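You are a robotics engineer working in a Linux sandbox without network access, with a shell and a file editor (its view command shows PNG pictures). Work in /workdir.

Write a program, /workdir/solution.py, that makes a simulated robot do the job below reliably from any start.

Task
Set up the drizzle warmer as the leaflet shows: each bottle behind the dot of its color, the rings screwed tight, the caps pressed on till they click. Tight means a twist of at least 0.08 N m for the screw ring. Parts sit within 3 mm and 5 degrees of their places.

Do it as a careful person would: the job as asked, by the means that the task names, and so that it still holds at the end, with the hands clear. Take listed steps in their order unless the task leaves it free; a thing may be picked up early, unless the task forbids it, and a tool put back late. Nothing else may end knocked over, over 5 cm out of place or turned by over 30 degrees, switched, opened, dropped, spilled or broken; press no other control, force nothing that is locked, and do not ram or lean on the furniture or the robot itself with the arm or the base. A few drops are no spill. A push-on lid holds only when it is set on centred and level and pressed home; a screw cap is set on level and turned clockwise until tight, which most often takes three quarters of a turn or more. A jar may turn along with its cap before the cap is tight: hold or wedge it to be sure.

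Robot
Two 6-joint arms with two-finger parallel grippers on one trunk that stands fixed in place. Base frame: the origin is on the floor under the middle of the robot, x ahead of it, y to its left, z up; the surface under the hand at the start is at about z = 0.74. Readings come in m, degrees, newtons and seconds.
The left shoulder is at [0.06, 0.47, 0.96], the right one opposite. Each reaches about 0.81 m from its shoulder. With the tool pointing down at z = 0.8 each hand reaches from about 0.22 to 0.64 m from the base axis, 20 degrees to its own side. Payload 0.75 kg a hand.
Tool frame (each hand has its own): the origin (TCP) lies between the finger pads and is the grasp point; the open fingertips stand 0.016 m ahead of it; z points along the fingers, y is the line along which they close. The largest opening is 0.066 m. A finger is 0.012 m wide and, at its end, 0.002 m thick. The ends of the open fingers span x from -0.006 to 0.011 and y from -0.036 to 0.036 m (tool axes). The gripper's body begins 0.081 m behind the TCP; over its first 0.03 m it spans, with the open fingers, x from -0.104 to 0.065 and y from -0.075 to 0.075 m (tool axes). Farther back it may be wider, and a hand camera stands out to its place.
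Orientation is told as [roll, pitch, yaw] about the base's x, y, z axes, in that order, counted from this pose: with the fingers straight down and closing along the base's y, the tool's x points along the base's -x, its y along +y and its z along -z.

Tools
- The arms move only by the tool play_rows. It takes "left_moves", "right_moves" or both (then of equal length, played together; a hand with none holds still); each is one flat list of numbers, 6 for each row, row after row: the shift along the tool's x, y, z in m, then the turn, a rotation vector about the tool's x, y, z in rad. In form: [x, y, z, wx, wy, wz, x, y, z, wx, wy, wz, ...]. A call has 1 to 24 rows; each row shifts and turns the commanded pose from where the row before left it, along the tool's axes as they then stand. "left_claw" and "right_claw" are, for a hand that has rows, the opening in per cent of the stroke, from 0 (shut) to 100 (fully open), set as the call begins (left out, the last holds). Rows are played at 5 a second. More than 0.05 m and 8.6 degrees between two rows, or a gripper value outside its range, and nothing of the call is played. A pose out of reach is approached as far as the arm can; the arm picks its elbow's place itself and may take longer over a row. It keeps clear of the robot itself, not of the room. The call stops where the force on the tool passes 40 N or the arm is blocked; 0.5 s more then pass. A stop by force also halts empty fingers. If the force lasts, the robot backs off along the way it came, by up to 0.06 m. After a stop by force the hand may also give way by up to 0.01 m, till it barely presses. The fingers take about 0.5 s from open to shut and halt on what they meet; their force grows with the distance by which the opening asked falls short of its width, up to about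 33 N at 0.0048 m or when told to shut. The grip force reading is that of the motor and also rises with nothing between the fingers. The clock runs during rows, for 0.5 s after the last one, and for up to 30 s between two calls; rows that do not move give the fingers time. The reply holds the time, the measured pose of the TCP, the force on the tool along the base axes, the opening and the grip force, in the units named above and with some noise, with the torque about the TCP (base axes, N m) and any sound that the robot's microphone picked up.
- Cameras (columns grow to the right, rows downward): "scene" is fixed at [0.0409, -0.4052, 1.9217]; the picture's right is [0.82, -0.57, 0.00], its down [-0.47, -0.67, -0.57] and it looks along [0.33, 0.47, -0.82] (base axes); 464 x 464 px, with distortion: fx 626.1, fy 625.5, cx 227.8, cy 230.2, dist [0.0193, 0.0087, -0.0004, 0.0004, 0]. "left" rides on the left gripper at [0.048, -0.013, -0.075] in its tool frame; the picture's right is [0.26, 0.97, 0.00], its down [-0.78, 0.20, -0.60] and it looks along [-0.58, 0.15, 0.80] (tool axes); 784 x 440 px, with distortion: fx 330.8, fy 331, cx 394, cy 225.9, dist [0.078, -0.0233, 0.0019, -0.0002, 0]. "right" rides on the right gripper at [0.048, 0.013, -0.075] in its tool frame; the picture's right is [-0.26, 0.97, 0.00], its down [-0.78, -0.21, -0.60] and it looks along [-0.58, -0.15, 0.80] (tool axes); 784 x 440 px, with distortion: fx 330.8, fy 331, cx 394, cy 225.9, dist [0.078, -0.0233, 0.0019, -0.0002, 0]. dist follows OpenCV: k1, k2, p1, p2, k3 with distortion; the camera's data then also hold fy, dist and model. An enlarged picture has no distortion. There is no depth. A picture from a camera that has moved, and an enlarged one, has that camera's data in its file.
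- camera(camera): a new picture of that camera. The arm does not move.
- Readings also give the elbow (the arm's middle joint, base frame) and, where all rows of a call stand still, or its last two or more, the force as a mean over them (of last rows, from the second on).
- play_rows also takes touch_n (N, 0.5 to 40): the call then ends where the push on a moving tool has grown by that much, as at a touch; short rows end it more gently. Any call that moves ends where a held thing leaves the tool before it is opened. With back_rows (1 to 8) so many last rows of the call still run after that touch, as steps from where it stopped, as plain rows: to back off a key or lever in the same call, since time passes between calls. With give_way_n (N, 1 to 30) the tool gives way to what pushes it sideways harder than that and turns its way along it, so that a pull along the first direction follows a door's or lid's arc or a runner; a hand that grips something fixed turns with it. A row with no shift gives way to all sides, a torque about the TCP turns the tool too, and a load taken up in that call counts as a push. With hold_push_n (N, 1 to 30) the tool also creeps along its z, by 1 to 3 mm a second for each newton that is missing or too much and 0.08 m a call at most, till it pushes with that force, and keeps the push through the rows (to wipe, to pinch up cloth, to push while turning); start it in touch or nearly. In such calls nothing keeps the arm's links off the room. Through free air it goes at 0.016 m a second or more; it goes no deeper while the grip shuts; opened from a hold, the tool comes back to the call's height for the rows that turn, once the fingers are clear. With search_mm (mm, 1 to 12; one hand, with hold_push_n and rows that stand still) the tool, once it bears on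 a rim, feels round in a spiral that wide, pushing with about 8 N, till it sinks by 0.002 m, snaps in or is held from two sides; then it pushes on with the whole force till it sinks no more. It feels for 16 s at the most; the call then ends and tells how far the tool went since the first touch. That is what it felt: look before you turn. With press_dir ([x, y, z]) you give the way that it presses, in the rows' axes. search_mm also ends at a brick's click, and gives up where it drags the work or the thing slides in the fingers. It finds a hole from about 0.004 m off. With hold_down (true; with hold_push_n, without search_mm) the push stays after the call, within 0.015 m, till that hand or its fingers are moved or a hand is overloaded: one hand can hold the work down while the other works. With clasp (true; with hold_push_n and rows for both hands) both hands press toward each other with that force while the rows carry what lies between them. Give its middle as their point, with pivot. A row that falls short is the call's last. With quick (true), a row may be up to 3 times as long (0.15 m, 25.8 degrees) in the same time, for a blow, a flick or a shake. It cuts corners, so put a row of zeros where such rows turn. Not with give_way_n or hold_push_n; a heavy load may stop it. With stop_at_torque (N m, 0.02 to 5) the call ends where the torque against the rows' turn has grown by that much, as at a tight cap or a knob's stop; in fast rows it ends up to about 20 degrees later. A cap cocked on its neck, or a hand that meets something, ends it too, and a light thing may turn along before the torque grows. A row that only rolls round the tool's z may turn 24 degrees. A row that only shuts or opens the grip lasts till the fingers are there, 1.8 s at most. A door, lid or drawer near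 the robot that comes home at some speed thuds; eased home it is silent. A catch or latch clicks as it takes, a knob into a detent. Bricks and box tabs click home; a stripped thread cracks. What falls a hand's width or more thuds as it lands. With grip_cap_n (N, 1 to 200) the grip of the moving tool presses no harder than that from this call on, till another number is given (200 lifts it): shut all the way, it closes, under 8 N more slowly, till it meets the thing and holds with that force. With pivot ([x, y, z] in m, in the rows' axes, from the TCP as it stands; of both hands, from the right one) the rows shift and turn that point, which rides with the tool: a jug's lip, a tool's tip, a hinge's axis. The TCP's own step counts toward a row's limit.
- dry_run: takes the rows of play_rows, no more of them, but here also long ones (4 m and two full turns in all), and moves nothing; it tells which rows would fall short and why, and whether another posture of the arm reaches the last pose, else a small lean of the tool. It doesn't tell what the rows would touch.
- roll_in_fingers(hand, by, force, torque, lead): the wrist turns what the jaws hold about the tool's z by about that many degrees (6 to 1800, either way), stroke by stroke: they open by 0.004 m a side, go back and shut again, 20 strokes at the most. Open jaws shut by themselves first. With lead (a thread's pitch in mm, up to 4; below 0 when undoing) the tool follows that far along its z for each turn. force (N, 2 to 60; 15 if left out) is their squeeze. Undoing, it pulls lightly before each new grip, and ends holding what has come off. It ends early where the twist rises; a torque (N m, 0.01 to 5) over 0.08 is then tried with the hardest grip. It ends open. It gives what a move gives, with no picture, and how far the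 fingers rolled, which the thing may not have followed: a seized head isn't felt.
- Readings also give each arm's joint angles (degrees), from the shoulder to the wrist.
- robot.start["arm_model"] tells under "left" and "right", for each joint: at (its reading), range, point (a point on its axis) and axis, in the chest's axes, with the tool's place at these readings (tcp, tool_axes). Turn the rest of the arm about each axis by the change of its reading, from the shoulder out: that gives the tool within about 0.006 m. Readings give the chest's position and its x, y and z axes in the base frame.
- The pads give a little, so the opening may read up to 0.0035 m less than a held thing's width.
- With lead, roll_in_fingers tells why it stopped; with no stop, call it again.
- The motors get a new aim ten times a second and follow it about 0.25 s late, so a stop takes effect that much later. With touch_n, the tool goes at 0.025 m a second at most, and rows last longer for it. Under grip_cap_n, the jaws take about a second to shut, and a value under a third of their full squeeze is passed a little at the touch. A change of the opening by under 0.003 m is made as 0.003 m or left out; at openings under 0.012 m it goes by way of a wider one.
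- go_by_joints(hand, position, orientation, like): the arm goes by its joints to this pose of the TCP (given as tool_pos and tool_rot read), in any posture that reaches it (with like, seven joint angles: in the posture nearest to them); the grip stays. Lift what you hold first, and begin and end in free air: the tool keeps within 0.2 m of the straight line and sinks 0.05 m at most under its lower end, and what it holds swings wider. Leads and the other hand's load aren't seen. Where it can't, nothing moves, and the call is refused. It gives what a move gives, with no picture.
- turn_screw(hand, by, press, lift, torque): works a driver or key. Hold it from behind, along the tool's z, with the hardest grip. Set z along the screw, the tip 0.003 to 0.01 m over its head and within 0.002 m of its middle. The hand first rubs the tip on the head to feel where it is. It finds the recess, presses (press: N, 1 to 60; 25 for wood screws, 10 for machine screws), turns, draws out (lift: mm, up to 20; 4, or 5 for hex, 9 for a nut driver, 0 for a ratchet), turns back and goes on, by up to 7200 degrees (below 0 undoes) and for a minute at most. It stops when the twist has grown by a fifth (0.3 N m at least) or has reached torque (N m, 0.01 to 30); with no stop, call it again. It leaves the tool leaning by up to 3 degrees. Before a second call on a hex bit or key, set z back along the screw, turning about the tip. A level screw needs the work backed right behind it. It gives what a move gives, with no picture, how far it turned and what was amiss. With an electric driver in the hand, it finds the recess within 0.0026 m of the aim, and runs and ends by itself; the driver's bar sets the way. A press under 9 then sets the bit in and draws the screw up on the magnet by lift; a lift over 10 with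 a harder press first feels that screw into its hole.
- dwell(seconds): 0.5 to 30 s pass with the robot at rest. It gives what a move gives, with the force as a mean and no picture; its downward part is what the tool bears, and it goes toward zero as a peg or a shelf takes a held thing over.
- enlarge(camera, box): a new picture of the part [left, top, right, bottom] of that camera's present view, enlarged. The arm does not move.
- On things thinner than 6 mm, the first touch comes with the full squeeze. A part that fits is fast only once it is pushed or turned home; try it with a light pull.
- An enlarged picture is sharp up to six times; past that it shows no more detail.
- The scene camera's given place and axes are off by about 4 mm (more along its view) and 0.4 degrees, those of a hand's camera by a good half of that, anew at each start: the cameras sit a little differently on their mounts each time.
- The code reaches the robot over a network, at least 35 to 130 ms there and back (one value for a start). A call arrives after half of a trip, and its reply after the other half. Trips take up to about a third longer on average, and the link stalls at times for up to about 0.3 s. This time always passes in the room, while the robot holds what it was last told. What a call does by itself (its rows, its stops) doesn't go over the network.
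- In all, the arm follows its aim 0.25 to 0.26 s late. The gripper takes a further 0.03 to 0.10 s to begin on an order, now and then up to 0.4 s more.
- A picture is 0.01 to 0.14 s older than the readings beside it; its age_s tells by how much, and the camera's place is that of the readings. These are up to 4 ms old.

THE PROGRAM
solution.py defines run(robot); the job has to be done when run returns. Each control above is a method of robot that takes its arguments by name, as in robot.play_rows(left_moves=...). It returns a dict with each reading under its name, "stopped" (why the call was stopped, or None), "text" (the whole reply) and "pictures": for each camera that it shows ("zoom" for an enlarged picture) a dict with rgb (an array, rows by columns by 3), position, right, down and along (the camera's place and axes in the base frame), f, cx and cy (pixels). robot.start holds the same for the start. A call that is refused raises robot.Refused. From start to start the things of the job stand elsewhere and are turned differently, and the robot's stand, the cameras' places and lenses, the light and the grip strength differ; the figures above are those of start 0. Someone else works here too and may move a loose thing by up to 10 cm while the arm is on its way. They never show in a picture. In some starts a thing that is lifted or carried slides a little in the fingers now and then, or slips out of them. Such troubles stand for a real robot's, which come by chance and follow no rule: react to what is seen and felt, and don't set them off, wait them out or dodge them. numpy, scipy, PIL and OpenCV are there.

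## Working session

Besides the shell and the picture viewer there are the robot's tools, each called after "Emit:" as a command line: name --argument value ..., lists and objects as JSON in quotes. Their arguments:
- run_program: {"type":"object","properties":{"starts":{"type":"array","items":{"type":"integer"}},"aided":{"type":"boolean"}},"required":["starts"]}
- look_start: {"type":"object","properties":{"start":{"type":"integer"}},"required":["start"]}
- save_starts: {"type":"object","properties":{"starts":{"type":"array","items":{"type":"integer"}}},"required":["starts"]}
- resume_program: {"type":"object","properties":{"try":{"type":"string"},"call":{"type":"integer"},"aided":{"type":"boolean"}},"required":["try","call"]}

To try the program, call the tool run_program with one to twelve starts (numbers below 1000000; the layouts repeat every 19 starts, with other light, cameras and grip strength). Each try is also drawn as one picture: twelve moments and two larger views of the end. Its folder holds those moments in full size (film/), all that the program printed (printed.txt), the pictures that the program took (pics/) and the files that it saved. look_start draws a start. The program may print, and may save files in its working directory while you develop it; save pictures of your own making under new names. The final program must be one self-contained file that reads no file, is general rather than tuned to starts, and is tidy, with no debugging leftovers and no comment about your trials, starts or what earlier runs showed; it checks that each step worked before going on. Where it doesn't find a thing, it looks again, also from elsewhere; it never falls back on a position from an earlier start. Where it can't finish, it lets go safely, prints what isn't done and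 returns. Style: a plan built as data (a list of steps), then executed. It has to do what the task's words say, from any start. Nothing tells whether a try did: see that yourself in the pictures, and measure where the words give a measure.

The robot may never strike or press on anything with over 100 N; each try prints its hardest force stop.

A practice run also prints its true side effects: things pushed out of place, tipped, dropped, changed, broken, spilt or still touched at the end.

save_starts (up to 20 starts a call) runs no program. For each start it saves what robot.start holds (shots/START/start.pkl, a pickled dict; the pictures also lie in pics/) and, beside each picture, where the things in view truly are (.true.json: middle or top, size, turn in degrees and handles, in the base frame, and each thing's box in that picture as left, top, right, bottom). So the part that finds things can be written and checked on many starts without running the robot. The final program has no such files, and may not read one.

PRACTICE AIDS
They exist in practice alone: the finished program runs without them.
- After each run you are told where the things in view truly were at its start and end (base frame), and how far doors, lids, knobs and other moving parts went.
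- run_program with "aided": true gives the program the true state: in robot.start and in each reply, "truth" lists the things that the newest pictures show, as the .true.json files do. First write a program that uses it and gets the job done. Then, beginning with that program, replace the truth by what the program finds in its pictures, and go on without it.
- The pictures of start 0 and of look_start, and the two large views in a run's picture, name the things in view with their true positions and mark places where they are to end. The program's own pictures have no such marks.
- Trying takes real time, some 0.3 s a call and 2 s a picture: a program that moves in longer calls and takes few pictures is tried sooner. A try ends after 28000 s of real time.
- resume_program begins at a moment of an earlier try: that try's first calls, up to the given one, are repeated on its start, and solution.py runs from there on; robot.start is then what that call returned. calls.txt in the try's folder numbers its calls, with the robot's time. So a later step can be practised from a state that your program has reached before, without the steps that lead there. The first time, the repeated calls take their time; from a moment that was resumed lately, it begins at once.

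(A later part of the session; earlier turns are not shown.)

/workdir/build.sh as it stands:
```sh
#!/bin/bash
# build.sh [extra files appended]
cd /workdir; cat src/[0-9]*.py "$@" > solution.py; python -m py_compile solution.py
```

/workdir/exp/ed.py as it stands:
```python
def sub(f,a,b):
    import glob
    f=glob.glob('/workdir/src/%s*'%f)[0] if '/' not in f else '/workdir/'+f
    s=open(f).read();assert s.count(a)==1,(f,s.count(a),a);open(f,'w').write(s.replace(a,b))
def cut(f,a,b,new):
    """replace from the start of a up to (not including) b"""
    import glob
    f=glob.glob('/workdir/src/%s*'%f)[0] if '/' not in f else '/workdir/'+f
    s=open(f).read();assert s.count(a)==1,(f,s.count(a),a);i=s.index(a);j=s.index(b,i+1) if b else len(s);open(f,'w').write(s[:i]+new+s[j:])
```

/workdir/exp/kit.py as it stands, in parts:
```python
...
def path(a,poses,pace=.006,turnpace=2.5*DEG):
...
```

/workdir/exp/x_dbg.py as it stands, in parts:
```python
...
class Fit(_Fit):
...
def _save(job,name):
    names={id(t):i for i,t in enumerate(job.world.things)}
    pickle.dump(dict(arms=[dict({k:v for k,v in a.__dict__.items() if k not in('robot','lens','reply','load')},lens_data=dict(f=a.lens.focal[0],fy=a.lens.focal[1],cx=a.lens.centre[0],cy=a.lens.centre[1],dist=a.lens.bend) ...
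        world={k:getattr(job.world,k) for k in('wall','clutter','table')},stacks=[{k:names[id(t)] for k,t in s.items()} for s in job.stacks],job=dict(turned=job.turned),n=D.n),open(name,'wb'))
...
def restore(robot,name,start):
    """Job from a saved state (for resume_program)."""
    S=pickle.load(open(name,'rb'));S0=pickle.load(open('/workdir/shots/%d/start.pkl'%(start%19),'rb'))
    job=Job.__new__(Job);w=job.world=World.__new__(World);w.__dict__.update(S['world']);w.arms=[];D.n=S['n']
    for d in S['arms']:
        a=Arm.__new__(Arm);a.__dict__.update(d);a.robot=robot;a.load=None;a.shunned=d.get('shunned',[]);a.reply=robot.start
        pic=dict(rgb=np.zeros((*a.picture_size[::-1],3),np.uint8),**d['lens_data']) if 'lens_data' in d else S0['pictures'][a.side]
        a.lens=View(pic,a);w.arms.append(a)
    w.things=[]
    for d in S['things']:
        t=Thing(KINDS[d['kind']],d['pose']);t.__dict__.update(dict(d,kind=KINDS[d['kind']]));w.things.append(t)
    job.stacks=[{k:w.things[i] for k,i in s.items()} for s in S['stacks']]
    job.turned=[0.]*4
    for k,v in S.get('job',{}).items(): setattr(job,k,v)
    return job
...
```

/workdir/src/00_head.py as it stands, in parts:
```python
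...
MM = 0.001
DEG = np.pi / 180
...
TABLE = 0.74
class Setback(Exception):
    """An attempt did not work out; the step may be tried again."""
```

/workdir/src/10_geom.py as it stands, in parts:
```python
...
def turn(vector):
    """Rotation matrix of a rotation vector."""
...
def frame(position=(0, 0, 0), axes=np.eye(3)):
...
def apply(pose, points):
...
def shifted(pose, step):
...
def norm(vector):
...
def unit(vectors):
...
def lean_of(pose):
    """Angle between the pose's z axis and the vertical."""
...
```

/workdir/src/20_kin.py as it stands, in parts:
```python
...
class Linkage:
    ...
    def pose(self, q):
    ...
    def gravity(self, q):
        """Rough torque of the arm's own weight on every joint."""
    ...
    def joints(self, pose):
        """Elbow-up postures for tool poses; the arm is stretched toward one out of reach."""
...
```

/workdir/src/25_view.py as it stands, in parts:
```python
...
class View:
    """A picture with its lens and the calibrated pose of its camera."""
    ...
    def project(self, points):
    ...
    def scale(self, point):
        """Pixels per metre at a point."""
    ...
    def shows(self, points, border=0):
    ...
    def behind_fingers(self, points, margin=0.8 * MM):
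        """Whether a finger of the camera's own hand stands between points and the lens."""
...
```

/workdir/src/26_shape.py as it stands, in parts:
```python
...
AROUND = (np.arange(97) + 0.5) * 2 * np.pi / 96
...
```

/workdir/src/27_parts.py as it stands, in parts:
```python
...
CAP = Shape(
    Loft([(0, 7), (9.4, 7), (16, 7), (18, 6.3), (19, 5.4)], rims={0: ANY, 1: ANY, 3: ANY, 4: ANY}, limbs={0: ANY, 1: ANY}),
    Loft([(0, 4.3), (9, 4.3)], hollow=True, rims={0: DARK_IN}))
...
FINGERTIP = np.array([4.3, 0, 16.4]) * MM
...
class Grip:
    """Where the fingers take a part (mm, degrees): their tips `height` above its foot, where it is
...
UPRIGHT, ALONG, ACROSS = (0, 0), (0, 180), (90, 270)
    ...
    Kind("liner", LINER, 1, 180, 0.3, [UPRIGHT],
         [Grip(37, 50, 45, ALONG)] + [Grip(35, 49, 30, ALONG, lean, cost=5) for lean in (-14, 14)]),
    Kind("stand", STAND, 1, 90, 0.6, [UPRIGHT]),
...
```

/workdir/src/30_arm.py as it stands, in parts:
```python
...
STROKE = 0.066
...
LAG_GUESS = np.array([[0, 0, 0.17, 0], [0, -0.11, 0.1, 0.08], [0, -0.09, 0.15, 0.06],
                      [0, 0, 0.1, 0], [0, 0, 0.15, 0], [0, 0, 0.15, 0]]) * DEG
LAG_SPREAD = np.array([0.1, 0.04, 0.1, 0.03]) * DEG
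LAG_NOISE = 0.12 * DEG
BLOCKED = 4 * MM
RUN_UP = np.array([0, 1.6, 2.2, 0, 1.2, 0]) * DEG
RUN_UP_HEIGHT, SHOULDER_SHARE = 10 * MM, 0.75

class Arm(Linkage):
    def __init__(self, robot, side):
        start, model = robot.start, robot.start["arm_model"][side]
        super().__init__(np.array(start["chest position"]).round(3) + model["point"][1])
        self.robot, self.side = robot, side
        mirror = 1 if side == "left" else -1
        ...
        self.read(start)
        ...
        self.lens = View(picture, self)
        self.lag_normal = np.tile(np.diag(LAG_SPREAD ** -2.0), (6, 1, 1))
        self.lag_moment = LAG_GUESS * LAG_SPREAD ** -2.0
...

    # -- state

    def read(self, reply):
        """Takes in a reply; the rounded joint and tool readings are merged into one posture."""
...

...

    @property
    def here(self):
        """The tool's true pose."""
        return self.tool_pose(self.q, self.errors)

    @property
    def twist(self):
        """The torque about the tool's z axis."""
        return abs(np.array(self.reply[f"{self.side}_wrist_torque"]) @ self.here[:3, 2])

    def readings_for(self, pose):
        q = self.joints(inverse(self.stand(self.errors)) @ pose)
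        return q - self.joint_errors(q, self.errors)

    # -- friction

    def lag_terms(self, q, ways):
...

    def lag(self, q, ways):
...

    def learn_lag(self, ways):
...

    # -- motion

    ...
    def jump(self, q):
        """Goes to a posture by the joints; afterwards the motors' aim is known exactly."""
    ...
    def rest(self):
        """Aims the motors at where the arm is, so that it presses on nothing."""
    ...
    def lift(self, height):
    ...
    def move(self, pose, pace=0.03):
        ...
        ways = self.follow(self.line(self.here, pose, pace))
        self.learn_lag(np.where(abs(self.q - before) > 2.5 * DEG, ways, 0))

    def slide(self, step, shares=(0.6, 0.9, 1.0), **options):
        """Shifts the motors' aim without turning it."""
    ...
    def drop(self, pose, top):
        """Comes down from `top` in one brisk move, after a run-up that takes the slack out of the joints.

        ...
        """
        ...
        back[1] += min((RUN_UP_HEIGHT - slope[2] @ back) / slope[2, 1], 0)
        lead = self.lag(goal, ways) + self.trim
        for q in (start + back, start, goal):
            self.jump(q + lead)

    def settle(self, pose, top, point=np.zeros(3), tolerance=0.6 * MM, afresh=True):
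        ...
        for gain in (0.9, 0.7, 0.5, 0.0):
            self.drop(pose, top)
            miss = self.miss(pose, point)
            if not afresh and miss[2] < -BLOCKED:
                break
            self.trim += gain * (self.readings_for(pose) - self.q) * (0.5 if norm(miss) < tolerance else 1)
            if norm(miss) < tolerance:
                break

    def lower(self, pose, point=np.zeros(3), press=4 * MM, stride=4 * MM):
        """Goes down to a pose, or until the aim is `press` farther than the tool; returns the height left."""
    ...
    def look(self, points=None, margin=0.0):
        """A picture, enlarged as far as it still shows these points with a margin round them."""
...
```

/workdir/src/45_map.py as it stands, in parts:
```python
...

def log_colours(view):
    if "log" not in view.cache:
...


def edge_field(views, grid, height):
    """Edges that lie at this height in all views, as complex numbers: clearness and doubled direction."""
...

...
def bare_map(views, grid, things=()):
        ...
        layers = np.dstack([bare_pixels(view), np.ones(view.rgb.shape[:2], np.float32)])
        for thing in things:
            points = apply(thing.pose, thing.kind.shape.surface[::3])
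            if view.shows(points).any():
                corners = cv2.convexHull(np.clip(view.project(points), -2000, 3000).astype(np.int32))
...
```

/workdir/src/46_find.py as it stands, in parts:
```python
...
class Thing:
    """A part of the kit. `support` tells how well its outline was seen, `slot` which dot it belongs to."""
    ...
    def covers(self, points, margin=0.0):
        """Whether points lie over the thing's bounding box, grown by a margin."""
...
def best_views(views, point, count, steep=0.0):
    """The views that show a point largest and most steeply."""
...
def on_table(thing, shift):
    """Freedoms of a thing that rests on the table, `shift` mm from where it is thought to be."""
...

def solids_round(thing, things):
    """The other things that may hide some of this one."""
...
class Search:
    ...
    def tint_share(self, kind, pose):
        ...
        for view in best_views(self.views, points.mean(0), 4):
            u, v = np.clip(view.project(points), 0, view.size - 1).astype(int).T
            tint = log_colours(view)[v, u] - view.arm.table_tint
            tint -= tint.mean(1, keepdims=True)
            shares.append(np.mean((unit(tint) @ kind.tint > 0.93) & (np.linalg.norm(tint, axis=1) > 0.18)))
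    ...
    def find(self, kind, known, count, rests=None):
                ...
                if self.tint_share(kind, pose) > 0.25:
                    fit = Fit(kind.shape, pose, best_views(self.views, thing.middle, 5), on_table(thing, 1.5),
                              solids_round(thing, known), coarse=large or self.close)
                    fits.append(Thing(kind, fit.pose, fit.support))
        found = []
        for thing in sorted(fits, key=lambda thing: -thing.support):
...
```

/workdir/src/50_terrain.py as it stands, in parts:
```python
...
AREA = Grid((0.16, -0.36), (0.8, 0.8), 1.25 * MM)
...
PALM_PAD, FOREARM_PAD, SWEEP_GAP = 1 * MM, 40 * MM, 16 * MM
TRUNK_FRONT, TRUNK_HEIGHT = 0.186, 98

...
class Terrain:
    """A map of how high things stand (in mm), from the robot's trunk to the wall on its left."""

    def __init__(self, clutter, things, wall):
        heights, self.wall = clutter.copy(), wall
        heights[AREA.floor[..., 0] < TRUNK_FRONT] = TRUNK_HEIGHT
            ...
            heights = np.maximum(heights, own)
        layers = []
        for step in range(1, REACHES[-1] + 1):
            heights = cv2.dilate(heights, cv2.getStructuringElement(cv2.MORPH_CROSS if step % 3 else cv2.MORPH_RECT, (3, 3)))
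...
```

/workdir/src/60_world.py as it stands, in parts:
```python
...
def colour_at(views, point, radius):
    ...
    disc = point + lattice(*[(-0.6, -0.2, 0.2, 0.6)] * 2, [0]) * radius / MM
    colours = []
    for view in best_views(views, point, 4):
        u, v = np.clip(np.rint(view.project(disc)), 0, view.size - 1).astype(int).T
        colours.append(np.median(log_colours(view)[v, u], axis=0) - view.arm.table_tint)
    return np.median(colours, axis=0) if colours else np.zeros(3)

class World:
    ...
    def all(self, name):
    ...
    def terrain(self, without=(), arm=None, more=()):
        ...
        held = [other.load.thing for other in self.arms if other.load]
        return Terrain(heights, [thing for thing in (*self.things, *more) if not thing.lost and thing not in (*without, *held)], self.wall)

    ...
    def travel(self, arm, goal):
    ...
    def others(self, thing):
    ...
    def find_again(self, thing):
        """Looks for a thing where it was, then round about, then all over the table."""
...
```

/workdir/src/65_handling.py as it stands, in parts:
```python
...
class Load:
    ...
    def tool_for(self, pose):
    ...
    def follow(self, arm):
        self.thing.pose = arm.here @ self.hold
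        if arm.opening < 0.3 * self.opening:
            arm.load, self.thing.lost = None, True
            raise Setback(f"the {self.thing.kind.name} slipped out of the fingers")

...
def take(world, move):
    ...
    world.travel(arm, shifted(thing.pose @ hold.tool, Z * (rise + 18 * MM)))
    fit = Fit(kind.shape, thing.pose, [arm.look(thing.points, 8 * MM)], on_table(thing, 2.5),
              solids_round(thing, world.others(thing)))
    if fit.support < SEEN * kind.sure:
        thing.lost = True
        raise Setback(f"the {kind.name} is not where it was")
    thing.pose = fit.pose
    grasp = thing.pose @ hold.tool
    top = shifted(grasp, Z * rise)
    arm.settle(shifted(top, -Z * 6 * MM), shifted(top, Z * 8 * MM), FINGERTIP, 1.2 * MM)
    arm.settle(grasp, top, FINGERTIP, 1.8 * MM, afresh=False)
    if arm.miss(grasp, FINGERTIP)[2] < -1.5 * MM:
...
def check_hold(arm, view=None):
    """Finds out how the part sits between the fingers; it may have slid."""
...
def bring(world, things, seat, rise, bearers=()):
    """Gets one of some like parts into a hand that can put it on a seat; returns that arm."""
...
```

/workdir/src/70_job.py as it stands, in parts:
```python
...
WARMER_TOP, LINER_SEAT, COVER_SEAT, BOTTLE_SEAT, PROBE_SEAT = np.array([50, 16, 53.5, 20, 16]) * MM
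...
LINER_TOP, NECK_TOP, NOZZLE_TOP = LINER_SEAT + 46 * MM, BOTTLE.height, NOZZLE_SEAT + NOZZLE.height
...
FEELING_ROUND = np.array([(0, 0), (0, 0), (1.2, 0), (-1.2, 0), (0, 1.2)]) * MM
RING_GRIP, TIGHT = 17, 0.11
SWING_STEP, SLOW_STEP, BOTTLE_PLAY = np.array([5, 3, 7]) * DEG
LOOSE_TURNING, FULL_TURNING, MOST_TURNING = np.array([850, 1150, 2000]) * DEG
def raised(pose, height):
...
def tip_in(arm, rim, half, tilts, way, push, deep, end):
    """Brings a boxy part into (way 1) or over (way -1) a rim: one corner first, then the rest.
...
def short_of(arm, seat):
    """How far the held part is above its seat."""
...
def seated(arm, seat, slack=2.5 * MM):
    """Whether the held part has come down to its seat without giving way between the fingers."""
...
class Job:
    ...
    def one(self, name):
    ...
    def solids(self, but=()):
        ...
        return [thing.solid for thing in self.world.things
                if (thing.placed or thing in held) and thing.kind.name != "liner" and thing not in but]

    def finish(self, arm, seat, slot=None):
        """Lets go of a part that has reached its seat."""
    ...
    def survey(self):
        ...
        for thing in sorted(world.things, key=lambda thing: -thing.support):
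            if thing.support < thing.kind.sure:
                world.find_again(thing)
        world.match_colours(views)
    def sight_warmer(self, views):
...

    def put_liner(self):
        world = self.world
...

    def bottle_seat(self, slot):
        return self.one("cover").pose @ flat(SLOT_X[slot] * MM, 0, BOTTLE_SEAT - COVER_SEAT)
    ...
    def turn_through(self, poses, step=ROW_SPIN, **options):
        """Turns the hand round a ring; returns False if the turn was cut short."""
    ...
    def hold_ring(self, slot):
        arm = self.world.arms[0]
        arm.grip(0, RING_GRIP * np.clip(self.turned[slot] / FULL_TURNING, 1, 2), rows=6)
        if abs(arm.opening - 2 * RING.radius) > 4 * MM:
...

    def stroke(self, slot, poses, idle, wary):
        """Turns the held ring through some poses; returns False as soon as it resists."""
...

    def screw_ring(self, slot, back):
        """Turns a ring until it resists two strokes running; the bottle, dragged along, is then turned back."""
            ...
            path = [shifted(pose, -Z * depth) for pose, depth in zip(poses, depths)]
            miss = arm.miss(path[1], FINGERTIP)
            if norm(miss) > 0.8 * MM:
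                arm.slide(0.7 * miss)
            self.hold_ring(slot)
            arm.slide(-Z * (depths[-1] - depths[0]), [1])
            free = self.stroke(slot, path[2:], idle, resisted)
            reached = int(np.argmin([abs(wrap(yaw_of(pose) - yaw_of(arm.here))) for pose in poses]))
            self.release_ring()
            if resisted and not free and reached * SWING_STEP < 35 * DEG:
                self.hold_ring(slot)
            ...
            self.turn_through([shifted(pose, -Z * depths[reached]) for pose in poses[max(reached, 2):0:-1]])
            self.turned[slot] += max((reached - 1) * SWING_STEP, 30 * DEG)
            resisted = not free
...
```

```bash
cd /workdir && cat > /tmp/e1.py <<'EOF'
exec(open('exp/ed.py').read())
# lag models
sub('30','''class Arm(Linkage):
    def __init__''','''class Lag:
    """How far each joint rests short of its aim; learnt from the arm's own moves."""

    def __init__(self, linkage, bias=0.0):
        self.linkage, self.fit = linkage, LAG_GUESS + np.outer(bias, [1, 0, 0, 0])
        self.normal, self.moment = np.tile(np.diag(LAG_SPREAD ** -2.0), (6, 1, 1)), self.fit * LAG_SPREAD ** -2.0

    def terms(self, q, ways):
        load = self.linkage.gravity(q)
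        return np.c_[np.ones(6), load, ways, ways * abs(load)]

    def __call__(self, q, ways):
        return (self.terms(q, ways) * self.fit).sum(1)

    def learn(self, q, ways, lag):
        terms = self.terms(q, ways)
        for j in np.nonzero((ways != 0) & (abs(lag - self(q, ways)) < DEG))[0]:
            self.normal[j] += np.outer(terms[j], terms[j]) / LAG_NOISE ** 2
            self.moment[j] += terms[j] * lag[j] / LAG_NOISE ** 2
            self.fit[j] = np.linalg.solve(self.normal[j], self.moment[j])


class Arm(Linkage):
    def __init__''')
cut('30','        self.lag_normal = np.tile','\n    # -- state','''        self.lag, self.drop_lag, self.trim = Lag(self), Lag(self, DROP_BIAS), np.zeros(6)
''')
cut('30','    # -- friction\n','    # -- motion','')
sub('30','LAG_NOISE = 0.12 * DEG\n','LAG_NOISE = 0.12 * DEG\nDROP_BIAS = np.array([0, -0.15, -0.15, 0, 0, 0]) * DEG\n')
sub('30','''        self.learn_lag(np.where(abs(self.q - before) > 2.5 * DEG, ways, 0))''','''        self.lag.learn(self.q, np.where(abs(self.q - before) > 2.5 * DEG, ways, 0), self.joints(self.aim) - self.q)''')
sub('30','''        lead = self.lag(goal, ways) + self.trim
        for q in (start + back, start, goal):
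            self.jump(q + lead)
''','''        lead = self.drop_lag(goal, ways) + self.trim
        for q in (start + back, start, goal):
            self.jump(q + lead)
        return ways
''')
sub('30','''            self.drop(pose, top)
            miss = self.miss(pose, point)
            if not afresh and miss[2] < -BLOCKED:
                break
            self.trim += gain * (self.readings_for(pose) - self.q) * (0.5 if norm(miss) < tolerance else 1)
''','''            ways = self.drop(pose, top)
            miss = self.miss(pose, point)
            if not afresh and miss[2] < -BLOCKED:
                break
            self.trim += gain * (self.readings_for(pose) - self.q) * (0.5 if norm(miss) < tolerance else 1)
            if miss[2] > -BLOCKED:
                self.trim += self.drop_lag(self.q, ways)
                self.drop_lag.learn(self.q, ways, self.joints(self.aim) - self.q)
                self.trim -= self.drop_lag(self.q, ways)
''')
sub('30','''        self.linkage, self.fit = linkage, LAG_GUESS + np.outer(bias, [1, 0, 0, 0])''','''        self.linkage, self.fit = linkage, LAG_GUESS + np.outer(bias, [1, 0, 0, 0])''')
# cap ends
sub('46','''def solids_round(''','''def righted(thing, views):
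    """A thing's pose; for a cap whose dark mouth shows at the wrong end, that pose turned end for end."""
    if thing.kind.name != "cap":
        return thing.pose
    votes, circle = 0.0, np.c_[np.cos(AROUND), np.sin(AROUND), np.zeros(len(AROUND))][::6]
    for view, (level, way) in itertools.product(views, ((0, -1), (CAP.height, 1))):
        end = apply(thing.pose, Z * level)
        facing = way * unit(view.eye - end) @ thing.pose[:3, 2]
        if facing > 0.35 and view.shows(end, 10) and not view.behind_fingers(end[None])[0]:
            inner, outer = (np.median(view.colours_at(apply(thing.pose, Z * level + circle * radius)).mean(1))
                            for radius in (2 * MM, 5.4 * MM))
            votes += way * facing * min(view.scale(end) / 2000, 1) * (np.clip(outer - inner, 0, 0.6) - 0.3)
    return thing.pose @ frame(Z * CAP.height, turn(Y * np.pi)) if votes > 0.04 else thing.pose


def solids_round(''')
sub('46','''                    fit = Fit(kind.shape, pose, best_views(self.views, thing.middle, 5), on_table(thing, 1.5),
                              solids_round(thing, known), coarse=large or self.close)
                    fits.append(Thing(kind, fit.pose, fit.support))
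''','''                    views = best_views(self.views, thing.middle, 5)
                    fit = Fit(kind.shape, pose, views, on_table(thing, 1.5), solids_round(thing, known), large or self.close)
                    fits.append(Thing(kind, righted(Thing(kind, fit.pose), views), fit.support))
''')
sub('46','''            u, v = np.clip(view.project(points), 0, view.size - 1).astype(int).T
            tint = log_colours(view)[v, u] - view.arm.table_tint
''','''            tint = view.colours_at(points) - view.arm.table_tint
''')
sub('25','''    @property
    def faint(self):''','''    @property
    def colours(self):
        """The logarithm of the slightly smoothed picture."""
        if "colours" not in self.cache:
            self.cache["colours"] = np.log(cv2.GaussianBlur(self.rgb.astype(np.float32), (0, 0), 0.8) + 12)
        return self.cache["colours"]

    def colours_at(self, points):
        u, v = np.clip(np.rint(self.project(points)), 0, self.size - 1).astype(int).T
        return self.colours[v, u]

    @property
    def faint(self):''')
cut('45','def log_colours(view):','def edge_field','')
s=open('src/45_map.py').read().replace('log_colours(view)','view.colours');open('src/45_map.py','w').write(s)
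cut('60','    colours = []\n    for view in best_views(views, point, 4):','    return np.median(colours','''    colours = [np.median(view.colours_at(disc), axis=0) - view.arm.table_tint for view in best_views(views, point, 4)]
''')
sub('70','''            if thing.support < thing.kind.sure:
                world.find_again(thing)''','''            if thing.support < thing.kind.sure or thing.kind.name == "cap" and lean_of(thing.pose) > 45 * DEG:
                world.find_again(thing)''')
sub('65','''    fit = Fit(kind.shape, thing.pose, [arm.look(thing.points, 8 * MM)], on_table(thing, 2.5),
              solids_round(thing, world.others(thing)))
''','''    views = [arm.look(thing.points, 8 * MM)]
    fit = Fit(kind.shape, thing.pose, views, on_table(thing, 2.5), solids_round(thing, world.others(thing)))
''')
sub('65','''    thing.pose = fit.pose
    grasp =''','''    thing.pose = fit.pose
    if righted(thing, views) is not fit.pose:
        thing.lost = True
        raise Setback(f"the {kind.name} seems to lie the other way round")
    grasp =''')
sub('65','''        if arm.opening < 0.3 * self.opening:
''','''        if arm.opening < 0.3 * self.opening or "left the tool" in (arm.reply["stopped"] or ""):
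''')
# lost things in the terrain
sub('50','''        for thing in things:
            points = thing.points
''','''        for thing in (thing for thing in things if not thing.lost):
            points = thing.points
''')
sub('50','''        layers = []
''','''        for thing in (thing for thing in things if thing.lost):
            shape = thing.kind.shape
            heights[thing.covers(AREA.floor, STRAY)] += int(max(shape.height, min(2 * shape.radius, 0.07)) / MM)
        layers = []
''')
sub('50','''    """A map of how high things stand (in mm), from the robot's trunk to the wall on its left."""''','''    """A map of how high things stand (in mm), from the robot's trunk to the wall on its left.

    A lost thing may lie anywhere near where it was last, and on top of anything there.
    """''')
sub('50','TRUNK_FRONT,','STRAY = 0.11\nTRUNK_FRONT,')
sub('60','''if not thing.lost and thing not in (*without, *held)], self.wall)''','''if thing not in (*without, *held)], self.wall)''')
sub('65','''            arm.load, self.thing.lost = None, True
''','''            arm.load, self.thing.lost = None, True
''')
# liner
sub('27','''[Grip(37, 50, 45, ALONG)] + [Grip(35''','''[Grip(28, 50, 45, ALONG), Grip(37, 50, 45, ALONG, cost=2)] + [Grip(35''')
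sub('70','''                if (thing.placed or thing in held) and thing.kind.name != "liner" and thing not in but]''','''                if (thing.placed and thing.kind.name != "liner" or thing in held) and thing not in but]''')
cut('70','    def put_liner(self):','    def bottle_seat','''    def aim_at_warmer(self, arm, level):
        """Looks at the held part and the warmer from beside it, then brings the part over it."""
        tool = arm.load.tool_for(raised(self.one("warmer").pose, level))
        self.world.travel(arm, shifted(tool, 0.07 * unit(tool[:3, 0] * [1, 1, 0]) + [-0.11, 0, 0.08]))
        view = arm.look()
        check_hold(arm, view)
        warmer = self.sight_warmer([view])
        self.world.travel(arm, shifted(arm.load.tool_for(raised(warmer, level)), Z * 0.035))
        return warmer

    def put_liner(self):
        world = self.world
        arm = bring(world, world.all("liner"), raised(self.one("warmer").pose, LINER_SEAT + 12 * MM), 0.04)
        for push in CORNER_PUSHES:
            warmer = self.aim_at_warmer(arm, WARMER_TOP)
            rim, seat = raised(warmer, WARMER_TOP), raised(warmer, LINER_SEAT)
            tip_in(arm, rim, (115, 25), (2.5, 10), 1, push, 5, 12)
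            tips = apply(arm.load.tool_for(seat), [FINGERTIP + side * Y * STROKE / 2 for side in (1, -1)])
            early = max(TABLE + WARMER_TOP + 2 * MM - tips[:, 2].min(), 0)
            if short_of(arm, rim) < -4 * MM:
                arm.lower(arm.load.tool_for(raised(seat, early or -2 * MM)), arm.load.hold[:3, 3], 6 * MM, 8 * MM)
            if seated(arm, seat, early + 2.5 * MM):
                self.finish(arm, seat)
                return
            arm.lift(0.05)
        raise Setback("the liner does not go into the well")

    def put_cover(self):
        world = self.world
        arm = bring(world, world.all("cover"), raised(self.one("warmer").pose, COVER_SEAT), 0.03, world.all("liner"))
        for push in CORNER_PUSHES:
            warmer = self.aim_at_warmer(arm, LINER_TOP)
            seat = raised(warmer, COVER_SEAT)
            tip_in(arm, raised(warmer, LINER_TOP), (116, 26), (2, 9), -1, push, 5, 7)
            arm.lower(arm.load.tool_for(raised(seat, -4 * MM)), arm.load.hold[:3, 3], 6 * MM, 8 * MM)
            if seated(arm, seat, 2 * MM):
                self.finish(arm, seat)
                return
            arm.lift(0.03)
        raise Setback("the cover does not go onto the liner")

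''')
sub('70','RING_GRIP, TIGHT = 17, 0.11\n','''# How far a long part is pushed into its first corner (mm, along and across), try by try.
CORNER_PUSHES = [(1.2, 2), (2.2, 2.5), (1.2, 2), (0.4, 3), (3, 2)]
RING_GRIP, SNUG, TIGHT = 17, 0.066, 0.11
''')
# ring
sub('70','''RING_GRIP * np.clip(self.turned[slot] / FULL_TURNING, 1, 2), rows=6)''','''RING_GRIP * np.clip(1 + (self.turned[slot] - FULL_TURNING) / (2 * np.pi), 1, 2), rows=6)''')
cut('70','    def stroke(self','    def screw_ring','''    def stroke(self, slot, poses, idle, proving):
        """Turns the held ring through some poses; returns False as soon as it resists."""
        arm = self.world.arms[0]
        for first in range(0, len(poses), 14):
            late = self.turned[slot] + first * SWING_STEP > LOOSE_TURNING
            free = self.turn_through(poses[first:first + 14], SLOW_STEP if late or proving else 15 * DEG,
                                     stop_at_torque=SNUG if late and not proving else TIGHT)
            if not free or arm.twist > idle + TIGHT:
                arm.rest()
                return False
        return True

''')
sub('70','''            miss = arm.miss(path[1], FINGERTIP)
            if norm(miss) > 0.8 * MM:
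                arm.slide(0.7 * miss)
            self.hold_ring(slot)
''','''            for tolerance in (0.8 * MM, 1.5 * MM):
                if norm(arm.miss(path[1], FINGERTIP)) > tolerance:
                    arm.slide(0.7 * arm.miss(path[1], FINGERTIP))
            self.hold_ring(slot)
''')
sub('70','''            arm.slide(-Z * (depths[-1] - depths[0]), [1])
            free = self.stroke(slot, path[2:], idle, resisted)
''','''            if not resisted:
                arm.slide(-Z * (depths[-1] - depths[0]), [1])
            free = self.stroke(slot, path[2:10] if resisted else path[2:], idle, resisted)
''')
sub('70','''            if resisted and not free and reached * SWING_STEP < 35 * DEG:''','''            if resisted and not free:''')
sub('70','''            self.turned[slot] += max((reached - 1) * SWING_STEP, 30 * DEG)''','''            self.turned[slot] += max((reached - 1) * SWING_STEP, 20 * DEG)''')
sub('exp/x_dbg.py',"if k not in('robot','lens','reply','load')},","if k not in('robot','lens','reply','load','lag','drop_lag')},lags=[{k:v for k,v in l.__dict__.items() if k!='linkage'} for l in(a.lag,a.drop_lag)],")
sub('exp/x_dbg.py',"        a.lens=View(pic,a);","        a.lag,a.drop_lag=Lag(a),Lag(a,DROP_BIAS)\n        for l,s in zip((a.lag,a.drop_lag),d.get('lags',[])): l.__dict__.update(s)\n        a.lens=View(pic,a);")
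sub('30','def __init__(self, linkage, bias=0.0):','def __init__(self, linkage, bias=np.zeros(6)):')
EOF
python /tmp/e1.py && grep -n "log_colours\|learn_lag\|lag_fit" src/*.py exp/t_clut.py exp/calall.py exp/t_find.py; ./build.sh exp/x_dbg.py; cat exp/t_clut.py | head -30; grep -n "STOP" runs/040_start7/printed.txt | cut -c1-400 | head -12
```

```text
__name__='x';exec(open('/workdir/exp/calall.py').read())
def loadn(n):
    D=raw(n);C=pickle.load(open(f'tmp/found_{n}.pkl','rb'));A,V=views(D,C['errs'])
    for v,p in zip(V,C['poses']): v.pose=p
    for a in A.values(): a.table_tint=table_tint([v for v in V if v.arm is a])
    return A,V,[Thing(KINDS[k],p) for k,p in C['things']],C['points']
if sys.argv[0].endswith('t_clut.py'):
  ims=[]
  for n in range(19):
    A,V,T,P=loadn(n);b,w=bare_map(V,AREA,T);pickle.dump((b,w),open(f'tmp/bare_{n}.pkl','wb'))
    im=np.dstack([b*255]*3).astype(np.uint8);im[w<.1]=(0,0,160)
    for p in P[P[:,2]>.76]:
        r,c=AREA.cells(p);cv2.circle(im,(int(c),int(r)),2,(255,int(np.clip((p[2]-.76)*1000,0,255)),0),-1)
    im=cv2.resize(im[::-1],None,fx=.5,fy=.5,interpolation=cv2.INTER_AREA);cv2.putText(im,str(n),(200,20),0,.6,(0,255,0),2);ims.append(im)
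  sheet(ims,1830)
159: 2:0.02  14s:0.06  14s:0.04  14s:0.03  14s:0.03  3s:0.03  60:0.01  14s:0.02  14s:0.10  14s:0.07  14s:0.01  3s:0.02  60:0.01  14s:0.02  14s:0.02  14s:0.02  14s:0.04  3s:0.01  60:0.03 [-0.8 -0.4 -2.8] 14s:0.01 [-0.1  1.5 -2.1] 14s:0.03 [ 0.4  1.5 -2.3] 14s:0.03 [ 0.7  1.4 -2.1] 14s:0.03 [ 0.7  0.9 -2.2]STOP 48:0.01 [-0.0  0.7 -2.0] 14s:0.05 [-0.9  1.9 -1.6]STOP 3:0.01  turned 1120
181: 2:0.02  14s:0.00  14s:0.07  14s:0.01  14s:0.01  3s:0.04  60:0.04  14s:0.01  14s:0.07  14s:0.06  14s:0.03  3s:0.05  60:0.01  14s:0.00  14s:0.06  14s:0.03 [-1.1 -1.3 -1.1] 14s:0.03 [-0.7 -1.5 -1.2] 3s:0.06 [-0.2 -1.5 -1.8] 60:0.03 [-1.1 -0.8 -3.0] 14s:0.09  14s:0.05  14s:0.08  14s:0.09 [-1.1 -1.1 -2.4]STOP 51:0.03 [-1.9 -1.1 -3.5] 14s:0.01 STOP 3:0.01  turned 1135
207: 14s:0.00 [-7.1 -6.3 -3.5]STOP 57:0.00 [-7.1 -5.3 -3.5] 14s:0.06 [-0.4 -2.4  4.2]STOP 3:0.06  turned 1165
233: 2:0.03  14s:0.02  14s:0.05  5s:0.05  34:0.02 [ 0.5 -0.8  2.9] 14s:0.01  14s:0.02  5s:0.06  34:0.00 [-0.7 -0.6  3.9] 14s:0.00  14s:0.02  5s:0.08  34:0.01 [-0.5 -1.5  4.7] 14s:0.03 [-0.3 -0.0  2.5] 14s:0.01 [-0.5  0.5  2.7] 5s:0.03 [-0.6  0.5  2.9] 34:0.00 [ 0.1 -1.5  4.6] 14s:0.04 [-0.5 -0.1  3.9] 14s:0.01 [ 0.0 -0.1  3.9] 5s:0.02 [-1.0  0.1  3.9] 34:0.01 [-0.8 -1.3  5.4] 14s:0.03 [-1.1 -0.3  
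```

```bash
cd /workdir && echo "del PLAN[4:]" > exp/x_short.py && ./build.sh exp/x_dbg.py exp/x_short.py
```

```text
(no output)
```

Emit:
run_program --starts '[1,2,3,4,5,6,8,9,11,13,14,15]' --aided true

```text
start 1: the simulator could not run this start; take another

start 2: the program ran to its end; ended at 278 s after 208 calls; force stops 0; side effects: none; picture: runs/044_start2/film.png
truly, at the start (base frame, m): drizzle warmer middle [0.611, 0.173, 0.765], turned -103.0 degrees; warmer liner middle [0.474, 0.207, 0.763], turned -93.0 degrees; warmer cover middle [0.361, 0.216, 0.746], turned -84.0 degrees; pink candy bottle middle [0.512, 0.404, 0.795], turned -82.0 degrees; piping nozzle middle [0.544, -0.175, 0.756], turned 97.0 degrees; white candy bottle middle [0.416, 0.409, 0.795], turned -77.0 degrees; piping nozzle middle [0.329, -0.038, 0.756], turned 142.0 degrees; chocolate bottle middle [0.457, 0.471, 0.795], turned -85.0 degrees; piping nozzle middle [0.443, 0.052, 0.756], turned -176.0 degrees; blue candy bottle middle [0.338, 0.392, 0.795], turned -88.0 degrees; piping nozzle middle [0.652, -0.077, 0.756], turned -81.0 degrees; candy thermometer middle [0.43, 0.535, 0.749], turned -72.0 degrees; screw ring middle [0.357, 0.022, 0.747], turned -79.0 degrees; tip cap middle [0.486, -0.209, 0.749], turned -74.0 degrees; screw ring middle [0.414, -0.035, 0.747], turned -79.0 degrees; tip cap middle [0.448, -0.17, 0.749], turned -90.0 degrees
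truly, at the end (base frame, m): drizzle warmer middle [0.611, 0.173, 0.765], turned -103.0 degrees; warmer liner middle [0.477, 0.247, 0.763], turned -93.0 degrees; warmer cover middle [0.361, 0.216, 0.746], turned -84.0 degrees; pink candy bottle middle [0.512, 0.404, 0.795], turned -82.0 degrees; piping nozzle middle [0.544, -0.175, 0.756], turned 97.0 degrees; white candy bottle middle [0.416, 0.409, 0.795], turned -77.0 degrees; piping nozzle middle [0.329, -0.038, 0.756], turned 142.0 degrees; chocolate bottle middle [0.457, 0.471, 0.795], turned -85.0 degrees; piping nozzle middle [0.443, 0.052, 0.756], turned -176.0 degrees; blue candy bottle middle [0.338, 0.392, 0.795], turned -88.0 degrees; piping nozzle middle [0.652, -0.077, 0.756], turned -81.0 degrees; candy thermometer middle [0.43, 0.535, 0.749], turned -72.0 degrees; screw ring middle [0.357, 0.022, 0.747], turned -79.0 degrees; screw ring middle [0.414, -0.035, 0.747], turned -79.0 degrees; tip cap middle [0.448, -0.17, 0.749], turned -90.0 degrees; screw ring middle [0.47, -0.028, 0.747], turned -113.0 degrees
== 0 look over the table call 0 t 0
  stock war85 cov77 lin53 sta93 bot70 bot62 bot61 bot60 rin83 rin82 rin76 rin75 cap80 cap78 cap75 cap66 the79 noz82 noz78 noz77 noz75 wall 0.654
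    find cap [(0.59, 90)]
  inspect cap [509.4 -88.3 747.0] True [512.0 -91.1 747.0] lean 90
== 1 liner into the well call 64 t 67
  take liner left [ 468.4  208.7  762.7] lean 0 pitch 7 * cost 8.0 -> seat call 64
    f1 take liner sup 0.59 sh 0.65 d [-0.4  1.3 -0.2] [ 0.0  0.0  0.1]
liner into the well: the fingers did not close on the liner
== 1 liner into the well call 82 t 95
    find liner [(0.36, 0)]
  inspect liner [ 468.0  210.0  762.6] True [ 467.9  209.4  762.4] lean 0
  take liner left [ 467.9  209.4  762.4] lean 0 pitch 7 * cost 8.6 -> seat call 93
    f2 take liner sup 0.56 sh 0.64 d [-0.0 -0.8 -0.0] [ 0.0  0.0 -0.1]
liner into the well: the fingers did not close on the liner
== 1 liner into the well call 106 t 132
    find liner [(0.34, 0)]
  inspect liner [ 467.9  208.5  762.3] True [ 468.4  209.0  762.5] lean 0
  take liner left [ 468.4  209.0  762.5] lean 0 pitch -7 * cost 9.5 -> seat call 117
    f3 take liner sup 0.60 sh 0.70 d [ 1.0 -0.3  0.4] [ 0.0  0.0 -0.2]
liner into the well: the fingers did not close on the liner
== 1 liner into the well call 133 t 167
    find liner [(0.33, 0)]
  inspect liner [ 469.4  208.7  762.9] True [ 469.0  208.8  762.5] lean 0
  take liner left [ 469.0  208.8  762.5] lean 0 pitch -15 * cost 9.8 -> seat call 144
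    f4 take liner sup 0.56 sh 0.71 d [ 0.7  1.3  0.4] [ 0.0  0.0 -0.1]
liner into the well: the fingers did not close on the liner
== 1 liner into the well call 160 t 206
    find liner [(0.36, 0)]
  inspect liner [ 469.7  210.0  762.8] True [ 472.1  249.4  762.6] lean 0
  take liner left [ 472.1  249.4  762.6] lean 0 pitch 7 * cost 10.0 -> seat call 171
    f5 take liner sup 0.57 sh 0.65 d [-0.0  0.2  0.1] [ 0.0  0.0 -0.4]
liner into the well: the fingers did not close on the liner
== 1 liner into the well call 184 t 240
    find liner [(0.46, 0)]
  inspect liner [ 472.0  249.5  762.7] True [ 471.7  249.2  762.6] lean 0
  take liner left [ 471.7  249.2  762.6] lean 0 pitch 7 * cost 10.2 -> seat call 193
    f6 take liner sup 0.51 sh 0.64 d [ 0.1 -0.8 -0.0] [ 0.0  0.0 -0.2]
liner into the well: the fingers did not close on the liner
Not done: liner into the well; cover onto the liner; hemmed-in parts to the front
calls 208 clock 278.1 real 903

start 3: the simulator could not run this start; take another

start 4: the simulator could not run this start; take another

start 5: the simulator could not run this start; take another

start 6: the simulator could not run this start; take another

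start 8: the simulator could not run this start; take another

start 9: the simulator could not run this start; take another

start 11: the simulator could not run this start; take another

start 13: the simulator could not run this start; take another

start 14: the simulator could not run this start; take another

start 15: the simulator could not run this start; take another
```

```bash
cd /workdir && ls runs | tail -15 && free -m && nproc && ps aux --sort=-rss | head -8 | cut -c1-200; dmesg 2>/dev/null | tail -5; df -h . /tmp; for d in runs/04[3-9]* runs/05*; do echo $d; ls $d | head -5; done 2>/dev/null
```

```text
041_start12
042_start12
043_start12
044_start1
044_start11
044_start13
044_start14
044_start15
044_start2
044_start3
044_start4
044_start5
044_start6
044_start8
044_start9
               total        used        free      shared  buff/cache   available
Mem:            3984         289        3772          13          93        3695
Swap:              0           0           0
2
USER       PID %CPU %MEM    VSZ   RSS TTY      STAT START   TIME COMMAND
root         1  0.2  0.3  66300 14076 ?        S<Ll 01:48   1:43 /process_api --firecracker-init --addr 0.0.0.0:2024 --max-ws-buffer-size 32768 --block-local-connections --log-vsock-port 5002 --contro
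agent    20951  0.0  0.1   7112  4228 ?        R    13:32   0:00 ps aux --sort=-rss
agent    20953  0.0  0.0   7696  3384 ?        S    13:32   0:00 cut -c1-200
agent    20952  0.0  0.0   7696  3240 ?        S    13:32   0:00 head -8
agent    20943  0.0  0.0   5960  3212 ?        S    13:32   0:00 bash /dev/fd/3
agent      449  0.0  0.0   5960  3040 ?        Ss   01:48   0:00 bash /dev/fd/3
Filesystem      Size  Used Avail Use% Mounted on
/dev/vda        252G  3.6G   78G   5% /
/dev/vda        252G  3.6G   78G   5% /
runs/043_start12
calls.txt
film
film.png
pics
printed.txt
runs/044_start1
pics
printed.txt
solution.py
state_0.pkl
runs/044_start11
pics
printed.txt
solution.py
state_0.pkl
runs/044_start13
pics
printed.txt
solution.py
state_0.pkl
runs/044_start14
pics
printed.txt
solution.py
state_0.pkl
runs/044_start15
pics
printed.txt
solution.py
state_0.pkl
runs/044_start2
calls.txt
f001_take_liner.jpg
f002_take_liner.jpg
f003_take_liner.jpg
f004_take_liner.jpg
runs/044_start3
pics
printed.txt
solution.py
state_0.pkl
runs/044_start4
pics
printed.txt
solution.py
state_0.pkl
runs/044_start5
pics
printed.txt
solution.py
state_0.pkl
runs/044_start6
pics
printed.txt
solution.py
state_0.pkl
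runs/044_start8
pics
printed.txt
solution.py
state_0.pkl
runs/044_start9
pics
printed.txt
solution.py
state_0.pkl
runs/05*
```

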